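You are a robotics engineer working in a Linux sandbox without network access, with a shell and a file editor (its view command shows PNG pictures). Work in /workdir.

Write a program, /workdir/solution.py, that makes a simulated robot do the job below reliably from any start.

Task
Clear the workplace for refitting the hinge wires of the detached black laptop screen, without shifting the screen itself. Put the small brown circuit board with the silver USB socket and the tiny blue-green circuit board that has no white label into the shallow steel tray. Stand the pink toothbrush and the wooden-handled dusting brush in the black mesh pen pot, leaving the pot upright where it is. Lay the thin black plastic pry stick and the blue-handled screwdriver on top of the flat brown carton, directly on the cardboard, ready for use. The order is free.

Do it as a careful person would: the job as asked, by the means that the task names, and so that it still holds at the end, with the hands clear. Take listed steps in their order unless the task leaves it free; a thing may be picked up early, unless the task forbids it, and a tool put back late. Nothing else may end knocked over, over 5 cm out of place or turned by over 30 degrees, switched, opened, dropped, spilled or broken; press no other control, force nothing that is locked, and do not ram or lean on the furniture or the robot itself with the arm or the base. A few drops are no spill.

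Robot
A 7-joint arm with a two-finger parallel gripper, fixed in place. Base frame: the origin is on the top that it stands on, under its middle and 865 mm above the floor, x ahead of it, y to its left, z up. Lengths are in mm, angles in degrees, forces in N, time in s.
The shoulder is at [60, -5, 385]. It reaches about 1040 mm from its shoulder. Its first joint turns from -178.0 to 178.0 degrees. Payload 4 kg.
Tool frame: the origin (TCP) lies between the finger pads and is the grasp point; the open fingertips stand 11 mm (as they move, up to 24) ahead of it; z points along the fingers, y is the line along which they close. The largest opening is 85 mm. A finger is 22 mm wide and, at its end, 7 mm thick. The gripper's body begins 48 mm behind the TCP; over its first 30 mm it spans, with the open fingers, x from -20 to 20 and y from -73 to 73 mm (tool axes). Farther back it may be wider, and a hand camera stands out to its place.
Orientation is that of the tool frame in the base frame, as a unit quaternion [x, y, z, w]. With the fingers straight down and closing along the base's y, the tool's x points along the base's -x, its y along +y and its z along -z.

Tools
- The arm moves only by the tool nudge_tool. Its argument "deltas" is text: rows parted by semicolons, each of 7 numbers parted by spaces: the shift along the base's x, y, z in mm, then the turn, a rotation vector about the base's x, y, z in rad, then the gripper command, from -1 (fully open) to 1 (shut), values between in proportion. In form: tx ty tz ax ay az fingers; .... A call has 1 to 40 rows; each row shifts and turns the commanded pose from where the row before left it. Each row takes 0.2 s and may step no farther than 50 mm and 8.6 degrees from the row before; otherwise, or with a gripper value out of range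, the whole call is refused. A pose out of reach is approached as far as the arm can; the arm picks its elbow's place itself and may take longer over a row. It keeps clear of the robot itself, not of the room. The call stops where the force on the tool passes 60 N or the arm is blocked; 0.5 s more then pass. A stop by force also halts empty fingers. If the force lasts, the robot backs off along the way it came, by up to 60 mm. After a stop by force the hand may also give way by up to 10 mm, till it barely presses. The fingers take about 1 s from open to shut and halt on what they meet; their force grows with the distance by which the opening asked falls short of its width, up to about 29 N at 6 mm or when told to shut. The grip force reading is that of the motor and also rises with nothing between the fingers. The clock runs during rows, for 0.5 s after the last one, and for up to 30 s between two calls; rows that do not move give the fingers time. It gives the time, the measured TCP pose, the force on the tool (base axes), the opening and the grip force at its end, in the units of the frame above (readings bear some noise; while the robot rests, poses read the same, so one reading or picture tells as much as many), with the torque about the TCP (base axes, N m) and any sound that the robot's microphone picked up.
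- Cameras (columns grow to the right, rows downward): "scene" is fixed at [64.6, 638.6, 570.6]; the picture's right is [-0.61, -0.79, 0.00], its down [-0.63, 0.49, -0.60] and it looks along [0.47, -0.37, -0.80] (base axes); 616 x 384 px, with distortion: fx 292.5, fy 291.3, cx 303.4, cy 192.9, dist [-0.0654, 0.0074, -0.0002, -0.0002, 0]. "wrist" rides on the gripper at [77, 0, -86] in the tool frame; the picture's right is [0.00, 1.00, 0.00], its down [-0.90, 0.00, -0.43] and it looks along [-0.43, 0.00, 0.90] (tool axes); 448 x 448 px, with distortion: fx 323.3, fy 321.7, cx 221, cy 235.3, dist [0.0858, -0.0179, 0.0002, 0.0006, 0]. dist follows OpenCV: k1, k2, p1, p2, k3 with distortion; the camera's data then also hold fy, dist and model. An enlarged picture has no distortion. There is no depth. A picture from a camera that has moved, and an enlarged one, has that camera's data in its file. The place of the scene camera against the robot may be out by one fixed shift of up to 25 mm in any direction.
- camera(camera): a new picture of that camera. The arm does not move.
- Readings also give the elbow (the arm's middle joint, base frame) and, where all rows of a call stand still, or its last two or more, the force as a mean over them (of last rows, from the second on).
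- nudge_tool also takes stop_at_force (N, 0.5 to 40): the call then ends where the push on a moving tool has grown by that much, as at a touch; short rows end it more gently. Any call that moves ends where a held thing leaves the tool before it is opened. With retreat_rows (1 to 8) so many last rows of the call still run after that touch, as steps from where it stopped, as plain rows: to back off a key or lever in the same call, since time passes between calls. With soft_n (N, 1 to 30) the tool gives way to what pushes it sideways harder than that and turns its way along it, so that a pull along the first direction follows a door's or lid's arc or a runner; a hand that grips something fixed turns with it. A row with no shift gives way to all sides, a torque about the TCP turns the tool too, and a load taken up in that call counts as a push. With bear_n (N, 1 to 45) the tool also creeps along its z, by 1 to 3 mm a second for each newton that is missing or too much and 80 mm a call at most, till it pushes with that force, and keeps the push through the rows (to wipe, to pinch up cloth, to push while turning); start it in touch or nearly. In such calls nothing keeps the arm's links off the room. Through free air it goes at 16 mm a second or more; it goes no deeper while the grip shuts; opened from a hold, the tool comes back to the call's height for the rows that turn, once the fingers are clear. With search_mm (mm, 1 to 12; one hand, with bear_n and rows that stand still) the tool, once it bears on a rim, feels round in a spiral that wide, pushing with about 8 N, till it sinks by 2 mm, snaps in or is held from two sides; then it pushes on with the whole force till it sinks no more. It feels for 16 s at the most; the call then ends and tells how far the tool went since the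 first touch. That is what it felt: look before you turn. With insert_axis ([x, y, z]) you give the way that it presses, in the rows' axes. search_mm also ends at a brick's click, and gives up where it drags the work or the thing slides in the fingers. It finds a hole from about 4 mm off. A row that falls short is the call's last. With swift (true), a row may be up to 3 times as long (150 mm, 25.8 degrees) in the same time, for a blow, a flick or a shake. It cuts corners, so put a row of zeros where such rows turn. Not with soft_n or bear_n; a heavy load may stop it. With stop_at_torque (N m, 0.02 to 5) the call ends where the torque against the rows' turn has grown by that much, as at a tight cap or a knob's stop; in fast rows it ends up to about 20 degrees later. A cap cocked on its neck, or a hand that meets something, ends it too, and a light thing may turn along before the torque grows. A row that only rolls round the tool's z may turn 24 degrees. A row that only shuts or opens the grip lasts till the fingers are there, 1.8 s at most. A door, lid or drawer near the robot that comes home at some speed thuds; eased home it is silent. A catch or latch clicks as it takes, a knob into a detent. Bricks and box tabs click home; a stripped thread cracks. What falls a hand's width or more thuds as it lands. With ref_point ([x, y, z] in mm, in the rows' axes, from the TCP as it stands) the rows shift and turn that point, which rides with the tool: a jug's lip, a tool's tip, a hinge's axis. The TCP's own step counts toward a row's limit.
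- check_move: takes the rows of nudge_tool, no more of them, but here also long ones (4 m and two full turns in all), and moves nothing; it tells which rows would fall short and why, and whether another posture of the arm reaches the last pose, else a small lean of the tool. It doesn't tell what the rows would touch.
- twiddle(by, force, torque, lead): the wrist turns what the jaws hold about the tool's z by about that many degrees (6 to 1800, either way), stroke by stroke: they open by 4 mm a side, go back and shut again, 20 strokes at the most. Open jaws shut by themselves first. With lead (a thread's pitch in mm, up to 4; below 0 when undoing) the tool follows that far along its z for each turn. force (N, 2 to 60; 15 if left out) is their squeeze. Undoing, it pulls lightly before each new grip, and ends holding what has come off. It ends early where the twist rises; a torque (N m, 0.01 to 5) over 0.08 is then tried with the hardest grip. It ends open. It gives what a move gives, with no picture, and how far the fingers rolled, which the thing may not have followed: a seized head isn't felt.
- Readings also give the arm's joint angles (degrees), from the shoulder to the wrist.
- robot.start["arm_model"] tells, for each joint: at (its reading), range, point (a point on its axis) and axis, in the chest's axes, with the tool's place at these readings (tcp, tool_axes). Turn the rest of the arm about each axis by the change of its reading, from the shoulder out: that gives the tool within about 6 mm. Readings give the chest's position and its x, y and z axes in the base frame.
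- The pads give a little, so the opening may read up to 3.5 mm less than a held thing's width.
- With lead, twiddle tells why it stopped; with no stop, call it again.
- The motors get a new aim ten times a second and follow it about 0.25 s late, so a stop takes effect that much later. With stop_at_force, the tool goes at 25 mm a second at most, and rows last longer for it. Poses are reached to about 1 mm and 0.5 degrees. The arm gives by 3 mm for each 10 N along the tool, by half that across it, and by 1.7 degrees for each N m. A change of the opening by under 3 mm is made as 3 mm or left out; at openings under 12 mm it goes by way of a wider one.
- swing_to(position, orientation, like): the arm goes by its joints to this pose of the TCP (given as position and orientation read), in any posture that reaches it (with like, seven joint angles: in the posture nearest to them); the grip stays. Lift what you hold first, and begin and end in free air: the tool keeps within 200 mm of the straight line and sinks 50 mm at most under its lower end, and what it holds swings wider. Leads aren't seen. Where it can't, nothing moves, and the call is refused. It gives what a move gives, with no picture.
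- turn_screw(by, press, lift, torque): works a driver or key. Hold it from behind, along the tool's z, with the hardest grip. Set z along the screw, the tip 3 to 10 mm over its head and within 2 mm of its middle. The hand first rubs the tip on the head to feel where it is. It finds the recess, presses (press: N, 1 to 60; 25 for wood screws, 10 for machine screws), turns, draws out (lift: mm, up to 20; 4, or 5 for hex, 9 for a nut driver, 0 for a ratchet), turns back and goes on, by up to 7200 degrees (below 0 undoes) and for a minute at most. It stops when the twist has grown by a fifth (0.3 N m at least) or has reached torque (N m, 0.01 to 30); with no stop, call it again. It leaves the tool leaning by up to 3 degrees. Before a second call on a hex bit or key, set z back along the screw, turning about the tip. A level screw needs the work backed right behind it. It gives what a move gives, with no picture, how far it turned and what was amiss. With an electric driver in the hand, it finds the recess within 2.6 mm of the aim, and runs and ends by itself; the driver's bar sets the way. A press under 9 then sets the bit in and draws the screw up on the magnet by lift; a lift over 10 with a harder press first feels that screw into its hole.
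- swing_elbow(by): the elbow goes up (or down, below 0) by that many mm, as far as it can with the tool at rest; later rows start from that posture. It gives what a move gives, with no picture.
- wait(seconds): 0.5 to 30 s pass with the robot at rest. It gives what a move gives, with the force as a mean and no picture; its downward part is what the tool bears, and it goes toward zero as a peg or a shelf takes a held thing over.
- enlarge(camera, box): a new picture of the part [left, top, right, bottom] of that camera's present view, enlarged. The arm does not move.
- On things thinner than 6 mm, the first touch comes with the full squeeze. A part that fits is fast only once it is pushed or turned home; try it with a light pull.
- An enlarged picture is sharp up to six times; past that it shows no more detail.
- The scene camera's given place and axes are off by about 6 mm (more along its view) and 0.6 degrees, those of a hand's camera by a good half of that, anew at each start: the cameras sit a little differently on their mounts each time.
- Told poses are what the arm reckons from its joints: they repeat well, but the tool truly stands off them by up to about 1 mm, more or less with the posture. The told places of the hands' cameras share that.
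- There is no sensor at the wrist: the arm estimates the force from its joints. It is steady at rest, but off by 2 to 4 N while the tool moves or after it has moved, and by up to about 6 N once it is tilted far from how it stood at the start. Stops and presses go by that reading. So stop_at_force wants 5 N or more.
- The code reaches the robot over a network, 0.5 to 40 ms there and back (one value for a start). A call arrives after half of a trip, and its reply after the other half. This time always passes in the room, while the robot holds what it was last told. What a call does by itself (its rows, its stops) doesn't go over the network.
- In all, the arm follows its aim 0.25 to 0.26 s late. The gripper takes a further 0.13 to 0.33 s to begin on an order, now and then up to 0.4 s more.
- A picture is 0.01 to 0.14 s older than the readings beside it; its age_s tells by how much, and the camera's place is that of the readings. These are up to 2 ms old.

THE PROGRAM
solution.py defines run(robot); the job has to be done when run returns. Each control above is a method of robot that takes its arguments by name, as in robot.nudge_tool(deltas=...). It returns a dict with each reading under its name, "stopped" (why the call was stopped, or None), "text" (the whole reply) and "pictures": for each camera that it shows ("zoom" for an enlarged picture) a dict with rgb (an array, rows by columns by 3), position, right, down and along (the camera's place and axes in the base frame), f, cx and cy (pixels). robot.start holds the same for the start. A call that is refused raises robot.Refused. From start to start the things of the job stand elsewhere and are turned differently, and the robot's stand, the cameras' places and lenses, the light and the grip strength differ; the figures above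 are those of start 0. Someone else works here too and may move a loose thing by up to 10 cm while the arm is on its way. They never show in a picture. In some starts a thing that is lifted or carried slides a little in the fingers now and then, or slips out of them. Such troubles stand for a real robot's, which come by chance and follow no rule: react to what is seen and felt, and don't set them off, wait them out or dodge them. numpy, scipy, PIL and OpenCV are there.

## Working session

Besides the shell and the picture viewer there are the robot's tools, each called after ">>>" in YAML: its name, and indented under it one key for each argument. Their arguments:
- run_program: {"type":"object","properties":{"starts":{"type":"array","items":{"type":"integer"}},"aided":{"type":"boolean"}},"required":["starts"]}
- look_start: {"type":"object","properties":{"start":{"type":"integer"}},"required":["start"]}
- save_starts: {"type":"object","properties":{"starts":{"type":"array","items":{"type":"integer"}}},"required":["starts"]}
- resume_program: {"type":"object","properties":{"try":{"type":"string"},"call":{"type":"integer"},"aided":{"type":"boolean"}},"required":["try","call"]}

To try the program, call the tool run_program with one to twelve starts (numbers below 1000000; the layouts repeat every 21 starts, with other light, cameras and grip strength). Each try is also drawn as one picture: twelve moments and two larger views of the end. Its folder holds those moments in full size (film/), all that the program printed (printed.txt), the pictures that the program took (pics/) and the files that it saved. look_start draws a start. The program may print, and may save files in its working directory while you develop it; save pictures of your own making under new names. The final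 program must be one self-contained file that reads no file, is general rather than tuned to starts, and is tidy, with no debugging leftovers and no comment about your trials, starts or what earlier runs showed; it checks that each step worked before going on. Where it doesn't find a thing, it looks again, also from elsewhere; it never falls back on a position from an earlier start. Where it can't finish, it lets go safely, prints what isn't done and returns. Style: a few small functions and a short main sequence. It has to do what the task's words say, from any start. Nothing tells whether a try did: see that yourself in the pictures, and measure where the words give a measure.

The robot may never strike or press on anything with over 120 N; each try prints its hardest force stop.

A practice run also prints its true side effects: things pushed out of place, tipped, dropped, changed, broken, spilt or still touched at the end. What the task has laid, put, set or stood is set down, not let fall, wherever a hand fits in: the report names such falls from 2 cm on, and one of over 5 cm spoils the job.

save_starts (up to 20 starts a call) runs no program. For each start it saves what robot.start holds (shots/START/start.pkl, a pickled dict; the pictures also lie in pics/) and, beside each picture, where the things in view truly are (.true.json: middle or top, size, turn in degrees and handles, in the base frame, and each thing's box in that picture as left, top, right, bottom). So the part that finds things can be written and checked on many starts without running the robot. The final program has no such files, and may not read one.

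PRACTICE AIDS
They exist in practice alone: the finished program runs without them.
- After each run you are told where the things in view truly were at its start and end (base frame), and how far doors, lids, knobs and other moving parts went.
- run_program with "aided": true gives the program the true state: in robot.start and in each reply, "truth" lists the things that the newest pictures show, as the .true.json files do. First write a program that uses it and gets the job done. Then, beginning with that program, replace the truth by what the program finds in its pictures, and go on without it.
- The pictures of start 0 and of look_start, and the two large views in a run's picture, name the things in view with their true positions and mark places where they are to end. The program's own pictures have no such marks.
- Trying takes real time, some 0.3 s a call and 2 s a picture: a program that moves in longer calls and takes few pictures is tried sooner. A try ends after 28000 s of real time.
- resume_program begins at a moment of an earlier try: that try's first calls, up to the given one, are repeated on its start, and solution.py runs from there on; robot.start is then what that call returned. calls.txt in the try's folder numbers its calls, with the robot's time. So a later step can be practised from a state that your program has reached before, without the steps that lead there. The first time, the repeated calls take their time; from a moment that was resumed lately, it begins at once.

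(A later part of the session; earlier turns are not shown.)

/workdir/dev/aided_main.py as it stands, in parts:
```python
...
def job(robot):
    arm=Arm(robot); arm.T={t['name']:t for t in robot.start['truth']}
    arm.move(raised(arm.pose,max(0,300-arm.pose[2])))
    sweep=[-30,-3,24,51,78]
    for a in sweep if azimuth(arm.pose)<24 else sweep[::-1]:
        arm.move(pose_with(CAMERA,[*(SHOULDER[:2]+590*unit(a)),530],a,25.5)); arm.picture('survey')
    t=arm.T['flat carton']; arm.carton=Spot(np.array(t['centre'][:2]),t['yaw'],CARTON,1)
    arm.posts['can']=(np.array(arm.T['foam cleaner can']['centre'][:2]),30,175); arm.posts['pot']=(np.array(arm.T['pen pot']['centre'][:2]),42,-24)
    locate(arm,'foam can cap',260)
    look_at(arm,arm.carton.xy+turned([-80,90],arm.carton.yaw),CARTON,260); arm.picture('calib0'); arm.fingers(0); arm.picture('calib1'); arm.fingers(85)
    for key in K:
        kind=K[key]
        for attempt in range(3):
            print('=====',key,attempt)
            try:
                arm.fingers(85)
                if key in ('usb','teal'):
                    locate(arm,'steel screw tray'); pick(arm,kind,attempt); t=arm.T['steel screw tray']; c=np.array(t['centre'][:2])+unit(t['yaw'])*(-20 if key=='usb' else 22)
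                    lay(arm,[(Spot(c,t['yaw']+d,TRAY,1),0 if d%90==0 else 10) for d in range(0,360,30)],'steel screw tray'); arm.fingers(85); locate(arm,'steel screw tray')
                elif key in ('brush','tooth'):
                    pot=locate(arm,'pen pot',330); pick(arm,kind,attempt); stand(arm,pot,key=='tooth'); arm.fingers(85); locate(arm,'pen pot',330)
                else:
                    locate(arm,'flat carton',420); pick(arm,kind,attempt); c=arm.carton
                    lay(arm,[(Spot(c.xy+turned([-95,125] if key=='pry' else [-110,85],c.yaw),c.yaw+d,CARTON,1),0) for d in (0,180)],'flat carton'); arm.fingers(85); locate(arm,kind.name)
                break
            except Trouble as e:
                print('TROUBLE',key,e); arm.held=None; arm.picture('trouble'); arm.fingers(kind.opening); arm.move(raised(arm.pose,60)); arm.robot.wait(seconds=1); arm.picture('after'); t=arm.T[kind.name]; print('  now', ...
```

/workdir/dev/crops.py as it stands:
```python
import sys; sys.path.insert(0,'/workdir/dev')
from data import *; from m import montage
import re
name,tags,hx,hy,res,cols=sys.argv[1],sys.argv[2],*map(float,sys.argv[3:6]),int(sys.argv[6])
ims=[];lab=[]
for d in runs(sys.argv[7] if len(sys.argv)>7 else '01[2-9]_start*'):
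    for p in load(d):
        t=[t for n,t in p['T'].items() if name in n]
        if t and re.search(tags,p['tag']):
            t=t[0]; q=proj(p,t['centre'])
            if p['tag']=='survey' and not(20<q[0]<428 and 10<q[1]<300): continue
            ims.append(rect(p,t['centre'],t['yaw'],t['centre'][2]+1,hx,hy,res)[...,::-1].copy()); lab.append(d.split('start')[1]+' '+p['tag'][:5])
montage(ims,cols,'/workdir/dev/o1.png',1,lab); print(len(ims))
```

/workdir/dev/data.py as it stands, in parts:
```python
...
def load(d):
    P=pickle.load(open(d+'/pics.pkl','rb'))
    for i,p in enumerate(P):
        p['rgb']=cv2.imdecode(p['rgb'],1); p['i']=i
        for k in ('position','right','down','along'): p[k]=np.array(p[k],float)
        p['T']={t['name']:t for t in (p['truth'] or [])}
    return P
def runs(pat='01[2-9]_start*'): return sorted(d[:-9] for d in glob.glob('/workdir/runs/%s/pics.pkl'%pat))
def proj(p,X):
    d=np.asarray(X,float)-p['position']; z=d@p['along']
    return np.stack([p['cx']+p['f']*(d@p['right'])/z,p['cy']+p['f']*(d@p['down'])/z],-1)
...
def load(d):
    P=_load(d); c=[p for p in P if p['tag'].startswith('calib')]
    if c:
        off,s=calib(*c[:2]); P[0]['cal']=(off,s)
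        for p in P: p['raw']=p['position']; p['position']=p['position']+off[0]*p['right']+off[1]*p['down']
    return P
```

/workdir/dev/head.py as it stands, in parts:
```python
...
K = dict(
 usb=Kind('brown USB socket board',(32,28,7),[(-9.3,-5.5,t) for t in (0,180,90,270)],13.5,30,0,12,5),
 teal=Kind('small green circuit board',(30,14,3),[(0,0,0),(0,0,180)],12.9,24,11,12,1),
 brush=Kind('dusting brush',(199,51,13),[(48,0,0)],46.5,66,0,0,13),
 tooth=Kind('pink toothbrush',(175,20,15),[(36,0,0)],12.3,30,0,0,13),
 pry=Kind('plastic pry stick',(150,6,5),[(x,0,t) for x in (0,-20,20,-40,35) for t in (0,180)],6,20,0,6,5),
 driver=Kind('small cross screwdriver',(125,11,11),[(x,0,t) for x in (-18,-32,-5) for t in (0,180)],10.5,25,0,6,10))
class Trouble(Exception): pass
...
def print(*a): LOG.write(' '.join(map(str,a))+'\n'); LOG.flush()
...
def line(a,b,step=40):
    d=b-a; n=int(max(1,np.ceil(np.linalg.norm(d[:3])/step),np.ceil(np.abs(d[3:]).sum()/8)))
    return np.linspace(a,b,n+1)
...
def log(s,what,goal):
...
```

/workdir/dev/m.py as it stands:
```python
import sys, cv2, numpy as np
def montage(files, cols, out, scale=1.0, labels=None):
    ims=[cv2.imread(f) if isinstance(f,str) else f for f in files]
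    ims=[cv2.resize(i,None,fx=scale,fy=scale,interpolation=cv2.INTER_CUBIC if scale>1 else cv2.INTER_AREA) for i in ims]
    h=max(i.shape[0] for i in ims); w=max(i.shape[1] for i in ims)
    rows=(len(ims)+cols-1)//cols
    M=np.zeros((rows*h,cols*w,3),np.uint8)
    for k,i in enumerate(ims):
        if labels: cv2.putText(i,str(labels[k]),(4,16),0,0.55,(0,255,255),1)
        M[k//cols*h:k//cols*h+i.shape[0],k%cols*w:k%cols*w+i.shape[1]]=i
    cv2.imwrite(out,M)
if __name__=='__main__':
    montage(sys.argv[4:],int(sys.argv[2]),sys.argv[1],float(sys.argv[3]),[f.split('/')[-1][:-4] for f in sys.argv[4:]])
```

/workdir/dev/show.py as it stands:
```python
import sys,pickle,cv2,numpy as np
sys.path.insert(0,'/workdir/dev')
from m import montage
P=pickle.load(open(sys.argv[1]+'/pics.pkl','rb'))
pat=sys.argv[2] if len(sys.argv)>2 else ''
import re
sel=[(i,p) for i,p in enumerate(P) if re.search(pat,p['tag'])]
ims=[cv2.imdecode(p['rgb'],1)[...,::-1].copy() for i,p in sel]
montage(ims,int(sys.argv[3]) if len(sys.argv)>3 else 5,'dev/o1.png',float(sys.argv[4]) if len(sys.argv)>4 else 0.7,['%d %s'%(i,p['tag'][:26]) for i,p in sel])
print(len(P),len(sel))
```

View /workdir/dev/o1.png

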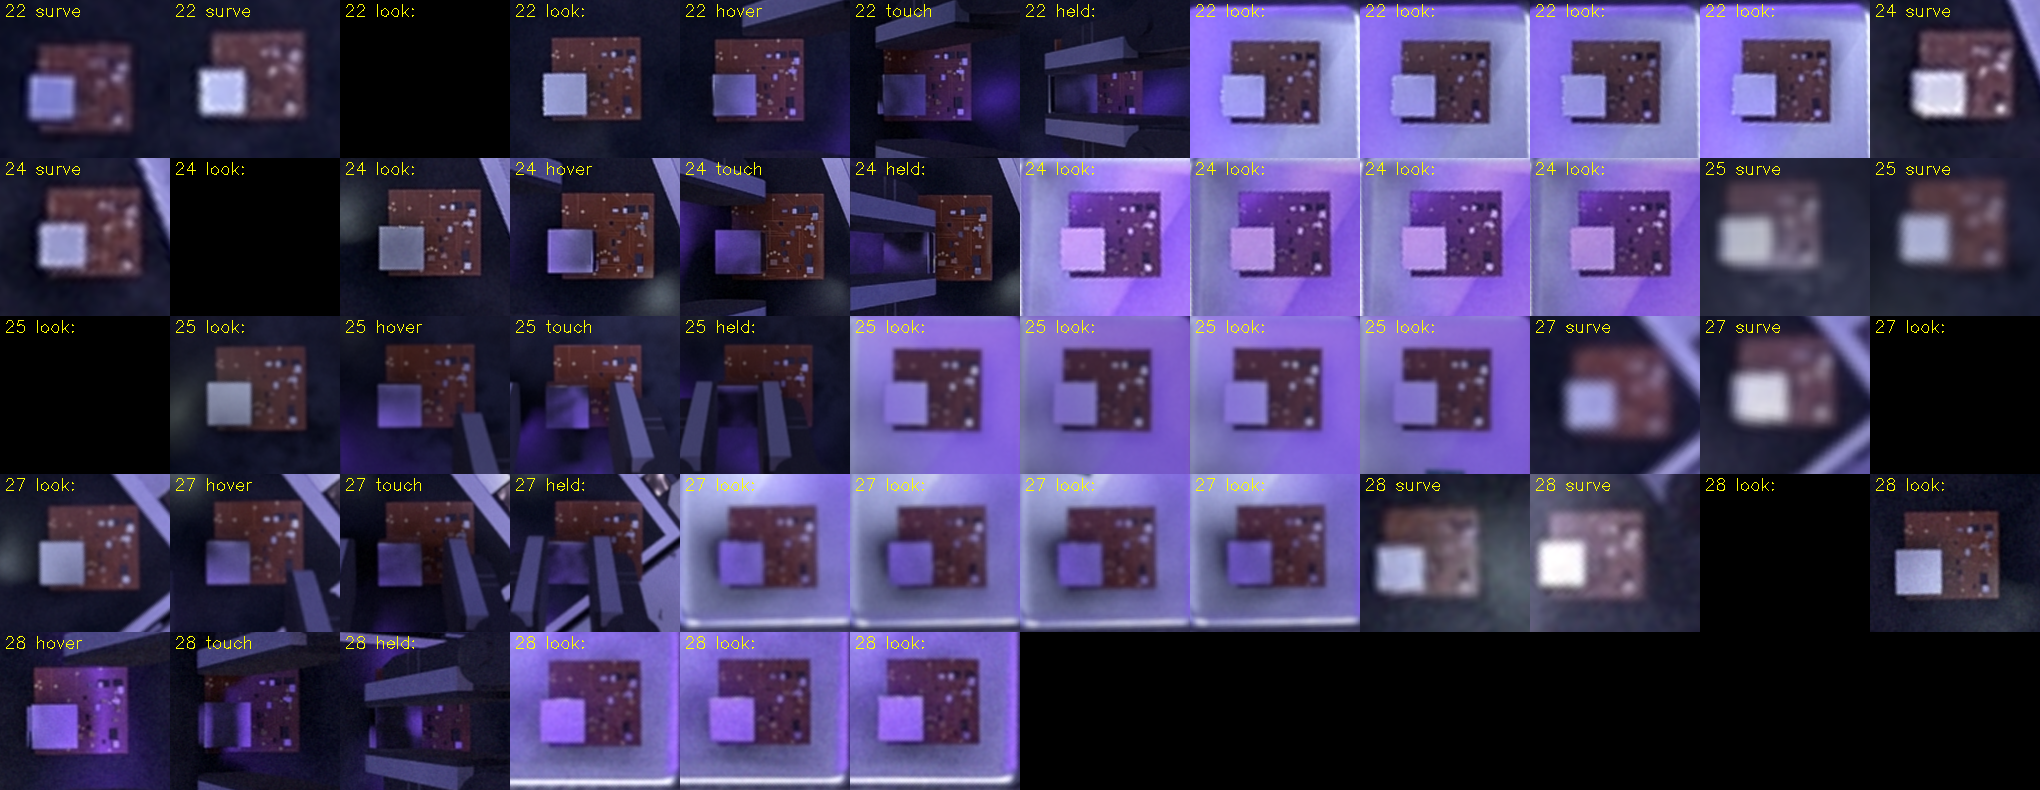

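```bash
cd /workdir; python3 dev/crops.py 'steel screw' 'carry:steel|carrylow:steel|survey|look:steel' 66 50 0.9 14 '014_start[23][02578]'; cp dev/o1.png dev/o2.png; python3 dev/show.py runs/014_start25 'pot|stood|held:(dust|pink)' 5 0.8
```

```text
67
69 10
```

View /workdir/dev/o2.png

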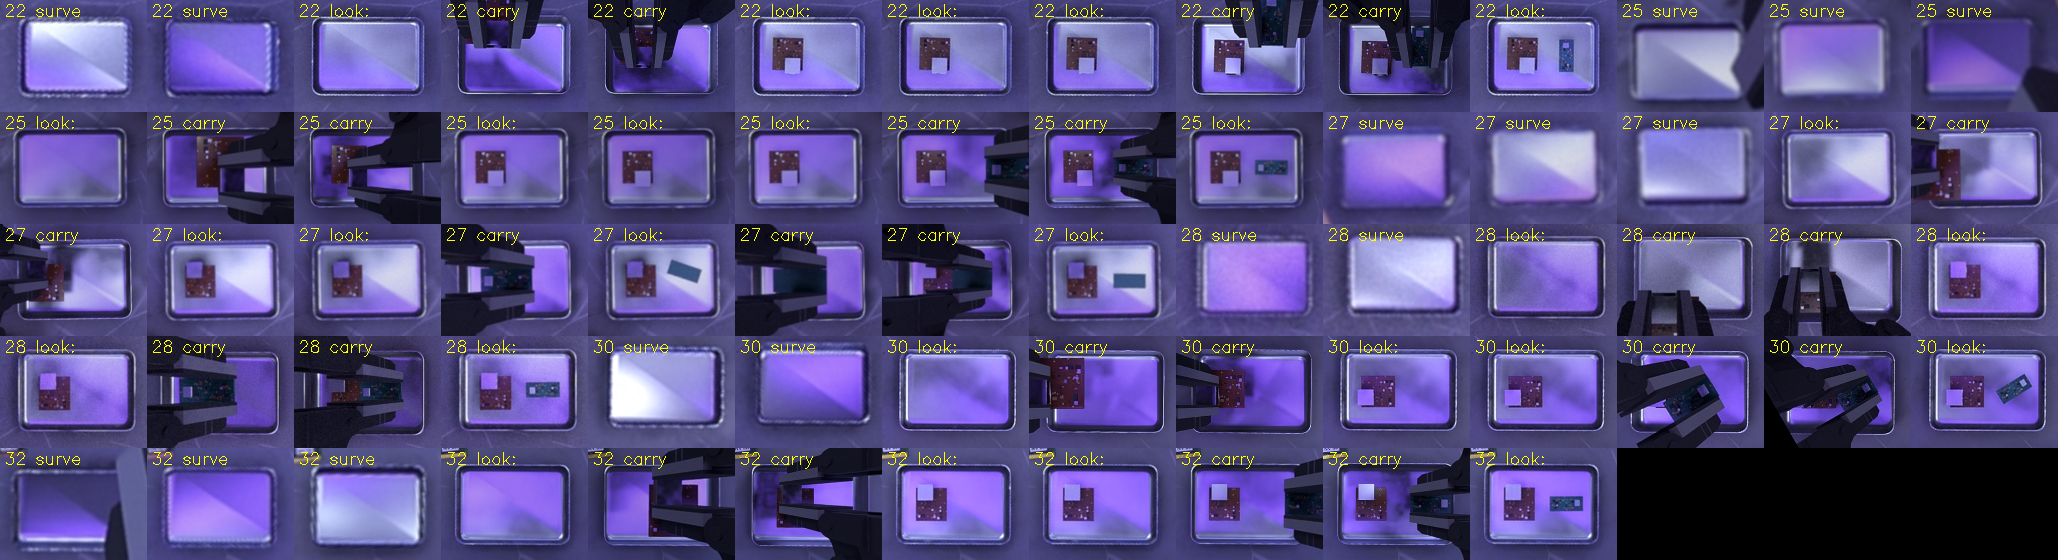

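View /workdir/dev/o1.png

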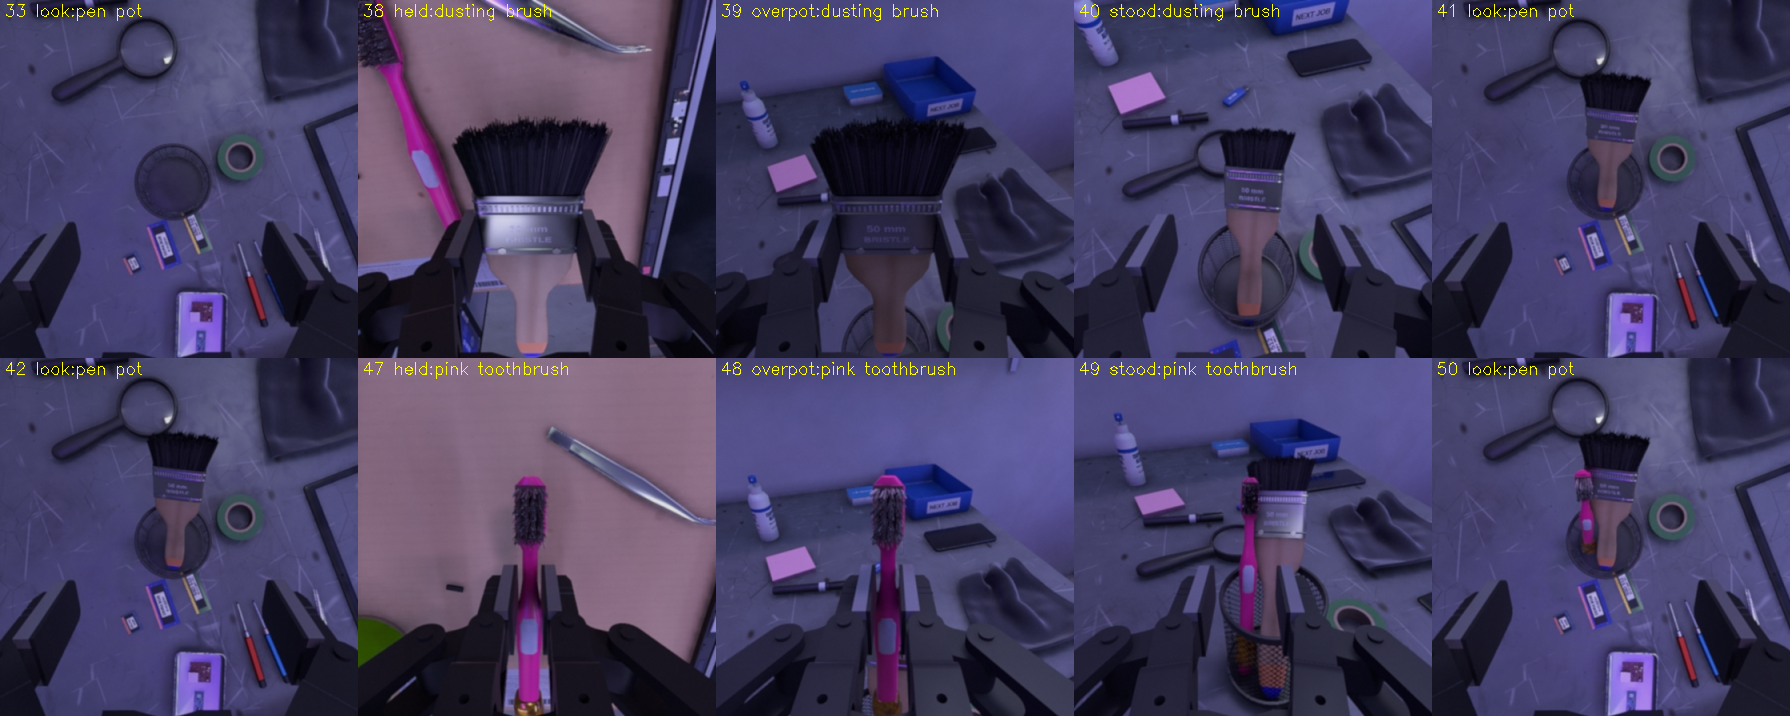

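```bash
cd /workdir; python3 dev/crops.py 'pry' '(look|hover|touch):plastic|survey' 100 32 0.8 8 '014_start2[2578]'; cp dev/o1.png /tmp/a.png; python3 dev/crops.py 'cross screw' '(look|hover|touch):small cross|survey' 100 32 0.8 8 '014_start2[258]'; cp dev/o1.png /tmp/b.png;  python3 dev/crops.py 'dusting' '(look|hover|touch):dust|survey' 125 40 1 8 '014_start2[258]'; cp dev/o1.png /tmp/c.png;  python3 dev/crops.py 'pink' '(look|hover|touch):pink|survey' 100 32 0.8 8 '014_start2[258]'; python3 -c "
import cv2,numpy as np
cv2.imwrite('/workdir/dev/o2.png',np.vstack([cv2.imread(f) for f in ('/tmp/a.png','/tmp/b.png','/tmp/c.png','/workdir/dev/o1.png')]))"
```

```text
28
19
11
12
```

View /workdir/dev/o2.png

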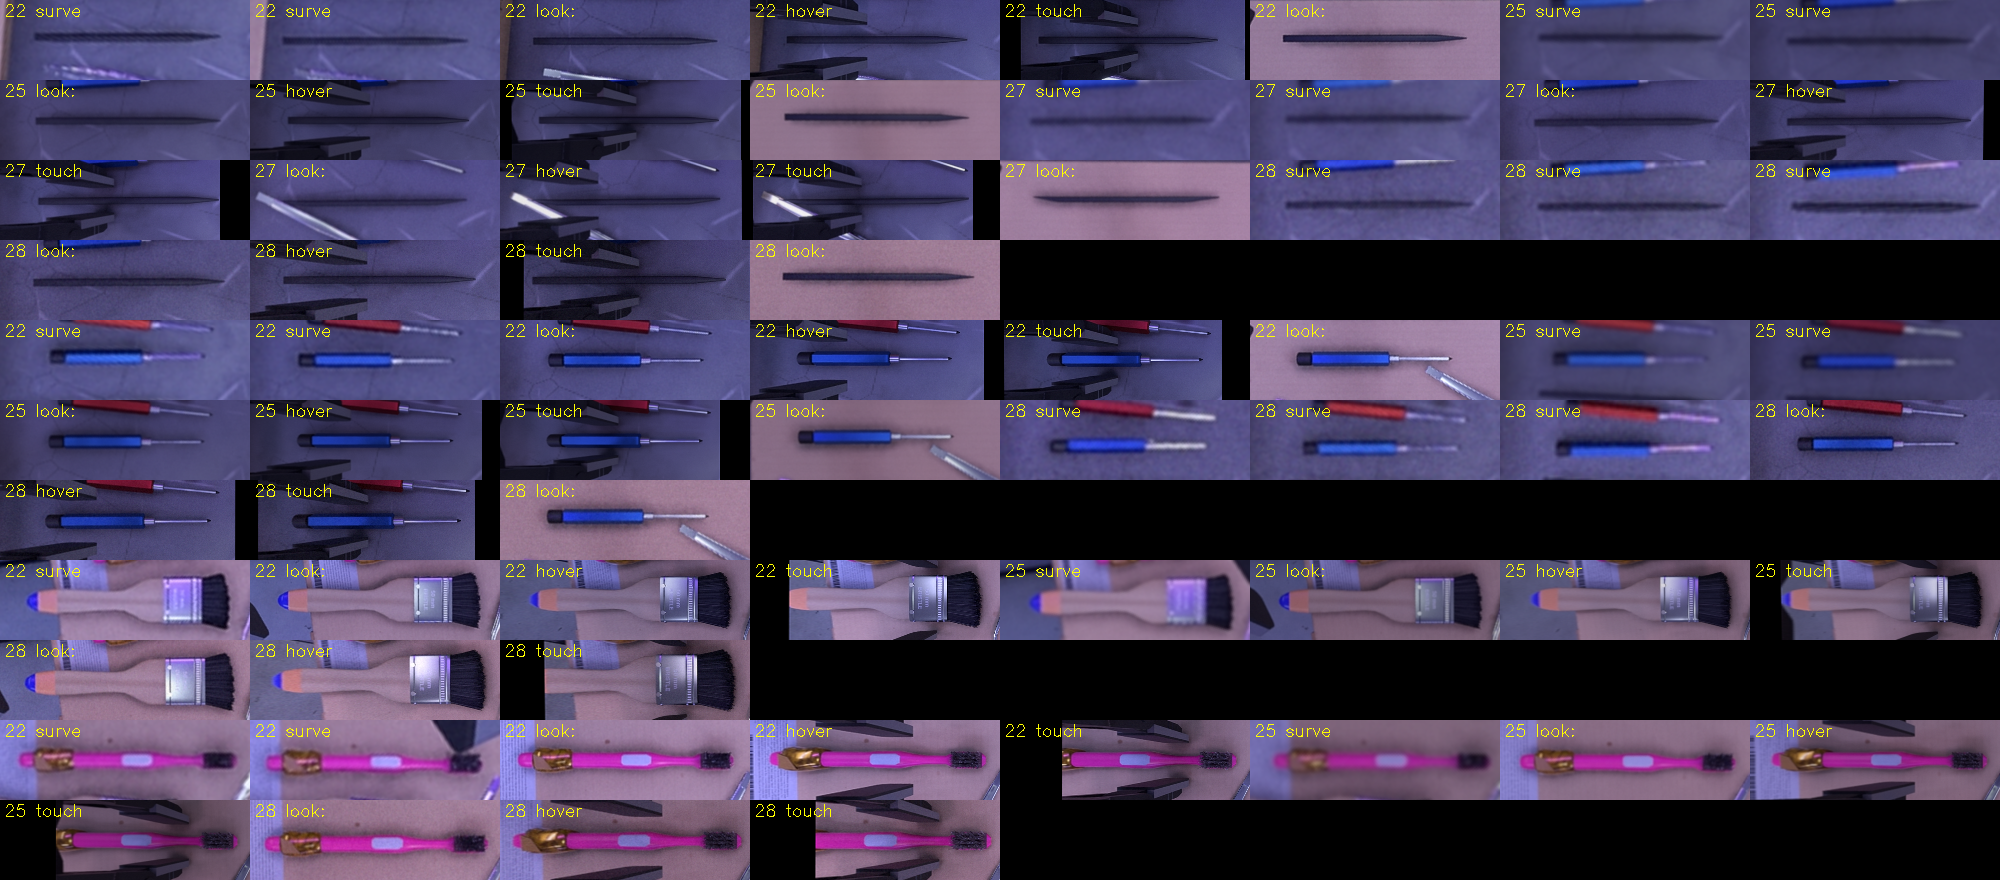

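```bash
cd /workdir; cat > dev/cols.py <<'E'
import sys; sys.path.insert(0,'/workdir/dev')
from data import *
from collections import defaultdict
def feats(rgb):
    l=np.log(rgb.astype('f4')+10); return np.stack([l[...,0]-l[...,1],l[...,2]-l[...,1],l.mean(-1)],-1)
parts={'usb':('brown USB socket board',3,14,-11,11,-1),'sock':('brown USB socket board',-13,-5,-9,-2,4),'teal':('small green circuit board',-4,5,-4,4,0),
'pink':('pink toothbrush',-38,-5,-2,2,4),'amber':('pink toothbrush',-68,-50,-3,3,6),'thead':('pink toothbrush',65,82,-3,3,8),'blue':('small cross screwdriver',-42,5,-2,2,4),'cap':('small cross screwdriver',-58,-52,-2,2,4),
'red':('small star screwdriver',-42,5,-2,2,4),'pry':('plastic pry stick',-50,40,-1,1,2),'prys':('plastic pry stick',-50,40,8,12,-2),'wood':('dusting brush',-50,25,-5,5,5),'orange':('dusting brush',-86,-72,-5,5,5),'btip':('dusting brush',-96,-91,-3,3,4),
'brist':('dusting brush',73,92,-15,15,5),'ferr':('dusting brush',38,60,-15,15,6),'tray':('steel screw tray',-2,8,-22,22,-3),'can':('foam can cap',-15,15,-15,15,18),'tape':('insulating tape',18,22,-4,4,9),'carton':('flat carton',40,80,115,145,28),'carton2':('flat carton',-170,-140,15,40,28),'pot':('pen pot',-20,20,-20,20,-45),'desk':('pen pot',-70,-50,20,50,-50),'screen':('screen panel',-40,40,-60,60,2),'ram':('spare memory module',-3,3,-3,3,0)}
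S=defaultdict(list)
for d in runs():
    P=load(d); wb=np.median(np.concatenate([feats(p['rgb'][:280]).reshape(-1,3) for p in P if p['tag']=='survey']),0); print(d[-7:],wb.round(2),end=' ')
    for p in P:
        if p['tag'][:4] not in('surv','look','hove'): continue
        F=feats(p['rgb']); med=np.median(F[:280,:,2])
        for k,(n,x0,x1,y0,y1,h) in parts.items():
            t=p['T'].get(n)
            if not t or t.get('tilt',0)>8: continue
            u,v=np.meshgrid(np.linspace(x0,x1,6),np.linspace(y0,y1,4)); a=np.radians(t['yaw']); c=t['centre']
            X=np.stack([c[0]+u*np.cos(a)-v*np.sin(a),c[1]+u*np.sin(a)+v*np.cos(a),np.full_like(u,c[2]+h)],-1).reshape(-1,3); q=proj(p,X).round().astype(int)
            if (q<2).any() or (q[:,0]>445).any() or (q[:,1]>265).any(): continue
            S[k].append(np.median(F[q[:,1],q[:,0]],0)-wb)
print()
for k,v in S.items():
    v=np.array(v); print('%-8s %3d'%(k,len(v)),*['%s %s'%(n,np.percentile(v[:,i],[2,15,50,85,98]).round(2)) for i,n in enumerate('abL')])
pickle.dump(dict(S),open('/tmp/cols.pkl','wb'))
im=np.full((800,1000,3),255,'u1'); rng=np.random.default_rng(0)
for g in np.arange(-1,1.6,.25): cv2.line(im,(int(400+g*400),0),(int(400+g*400),800),(220,)*3); cv2.line(im,(0,int(300-g*400)),(1000,int(300-g*400)),(220,)*3); cv2.putText(im,'%.2f'%g,(int(400+g*400),795),0,.4,0); cv2.putText(im,'%.2f'%g,(0,int(300-g*400)),0,.4,0)
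for k,v in S.items():
    if k in('sock','ferr','cap','thead','prys','ram','screen'): continue
    col=tuple(int(x) for x in rng.integers(0,230,3)); v=np.array(v)
    for a,b,_ in v: cv2.circle(im,(int(400+a*400),int(300-b*400)),2,col,-1)
    m=np.median(v,0); cv2.putText(im,k,(int(400+m[0]*400),int(300-m[1]*400)),0,.6,(0,0,0),2)
cv2.imwrite('/workdir/dev/o1.png',im)
E
python3 dev/cols.py
```

```text
_start0 [0.09 0.43 4.68] _start2 [0.03 0.41 4.7 ] start22 [0.02 0.48 4.72] start24 [0.03 0.4  4.54] start25 [0.03 0.41 4.46] start26 [0.05 0.38 4.5 ] start27 [0.04 0.44 4.59] start28 [0.05 0.41 4.62] start29 [0.02 0.41 4.67] start30 [0.03 0.44 4.56] start31 [0.05 0.47 4.81] start32 [-0.01  0.42  4.55] 
usb       81 a [0.07 0.25 0.34 0.44 0.51] b [-0.41 -0.29 -0.17  0.13  0.34] L [-0.58 -0.41 -0.26 -0.05  0.16]
sock      77 a [-0.07 -0.05 -0.01  0.15  0.28] b [-0.36 -0.24 -0.09  0.11  0.39] L [0.15 0.45 0.62 0.73 0.9 ]
cap      108 a [-0.15 -0.04  0.01  0.05  0.09] b [-0.05  0.01  0.1   0.26  0.45] L [-1.41 -0.89 -0.6  -0.4  -0.25]
carton    94 a [0.14 0.15 0.16 0.17 0.19] b [-0.29 -0.28 -0.24 -0.24 -0.23] L [0.33 0.37 0.47 0.56 0.6 ]
thead     66 a [0.16 0.18 0.22 0.27 0.34] b [-0.04  0.01  0.09  0.14  0.18] L [-1.04 -0.92 -0.79 -0.61 -0.39]
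blue      77 a [-0.66 -0.61 -0.53 -0.38 -0.15] b [0.11 0.24 0.41 0.54 0.82] L [-0.92 -0.33 -0.02  0.14  0.36]
pry       69 a [-0.03 -0.01  0.    0.05  0.14] b [-0.15 -0.02  0.04  0.08  0.16] L [-0.74 -0.63 -0.43 -0.26 -0.08]
prys      71 a [-0.03 -0.01 -0.    0.17  0.2 ] b [-0.26 -0.23 -0.    0.04  0.05] L [-0.12 -0.04  0.09  0.27  0.42]
tray      80 a [-0.04 -0.01  0.12  0.2   0.26] b [-0.17 -0.07  0.14  0.31  0.37] L [0.12 0.36 0.49 0.62 0.75]
pot       83 a [-0.05 -0.03  0.05  0.19  0.22] b [-0.22 -0.19 -0.16  0.02  0.06] L [-0.88 -0.55 -0.21 -0.02  0.06]
desk      74 a [-0.03 -0.02  0.01  0.02  0.03] b [-0.08 -0.05  0.05  0.09  0.1 ] L [-0.15 -0.06  0.04  0.18  0.31]
teal      56 a [-0.53 -0.41 -0.3  -0.18 -0.09] b [-0.23 -0.14 -0.06  0.05  0.18] L [-0.3  -0.22 -0.04  0.15  0.42]
pink      22 a [0.96 1.11 1.17 1.41 1.43] b [0.42 0.62 0.66 0.95 0.96] L [-0.01  0.11  0.27  0.37  0.43]
amber     12 a [0.26 0.27 0.28 0.31 0.4 ] b [-0.79 -0.71 -0.65 -0.63 -0.53] L [-0.04 -0.02  0.18  0.22  0.28]
wood      12 a [0.13 0.14 0.15 0.16 0.16] b [-0.27 -0.26 -0.23 -0.23 -0.23] L [0.32 0.4  0.48 0.57 0.6 ]
orange    12 a [0.31 0.31 0.32 0.33 0.34] b [-0.36 -0.34 -0.33 -0.29 -0.25] L [0.36 0.41 0.51 0.6  0.63]
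btip      12 a [-0.    0.    0.02  0.04  0.06] b [0.16 0.45 0.7  0.99 1.04] L [-0.15 -0.12  0.04  0.24  0.3 ]
brist     41 a [-0.    0.01  0.03  0.04  0.06] b [0.03 0.05 0.09 0.13 0.15] L [-0.97 -0.84 -0.7  -0.54 -0.42]
ferr      26 a [-0.07 -0.06 -0.02 -0.01  0.01] b [-0.28 -0.22 -0.19 -0.04 -0.  ] L [0.02 0.22 0.39 0.63 0.85]
can        7 a [-0.41 -0.4  -0.39 -0.38 -0.38] b [-0.87 -0.86 -0.83 -0.81 -0.81] L [0.02 0.03 0.05 0.23 0.23]
carton2   26 a [0.16 0.17 0.18 0.19 0.2 ] b [-0.28 -0.27 -0.24 -0.23 -0.23] L [0.24 0.29 0.37 0.46 0.53]
red       39 a [1.01 1.05 1.08 1.14 1.34] b [-0.25 -0.24 -0.21 -0.12  0.3 ] L [-0.89 -0.56 -0.2  -0.09 -0.05]
ram       51 a [-0.02 -0.02 -0.    0.01  0.02] b [-0.18 -0.13 -0.1  -0.08 -0.05] L [0.35 0.43 0.54 0.66 0.73]
tape      47 a [-0.33 -0.23  0.05  0.15  0.2 ] b [-0.36 -0.34 -0.23 -0.18 -0.07] L [-0.71 -0.2   0.07  0.25  0.34]
screen    29 a [-0.12 -0.11 -0.08 -0.07 -0.05] b [0.02 0.06 0.08 0.09 0.1 ] L [-1.13 -1.08 -0.98 -0.89 -0.79]
```

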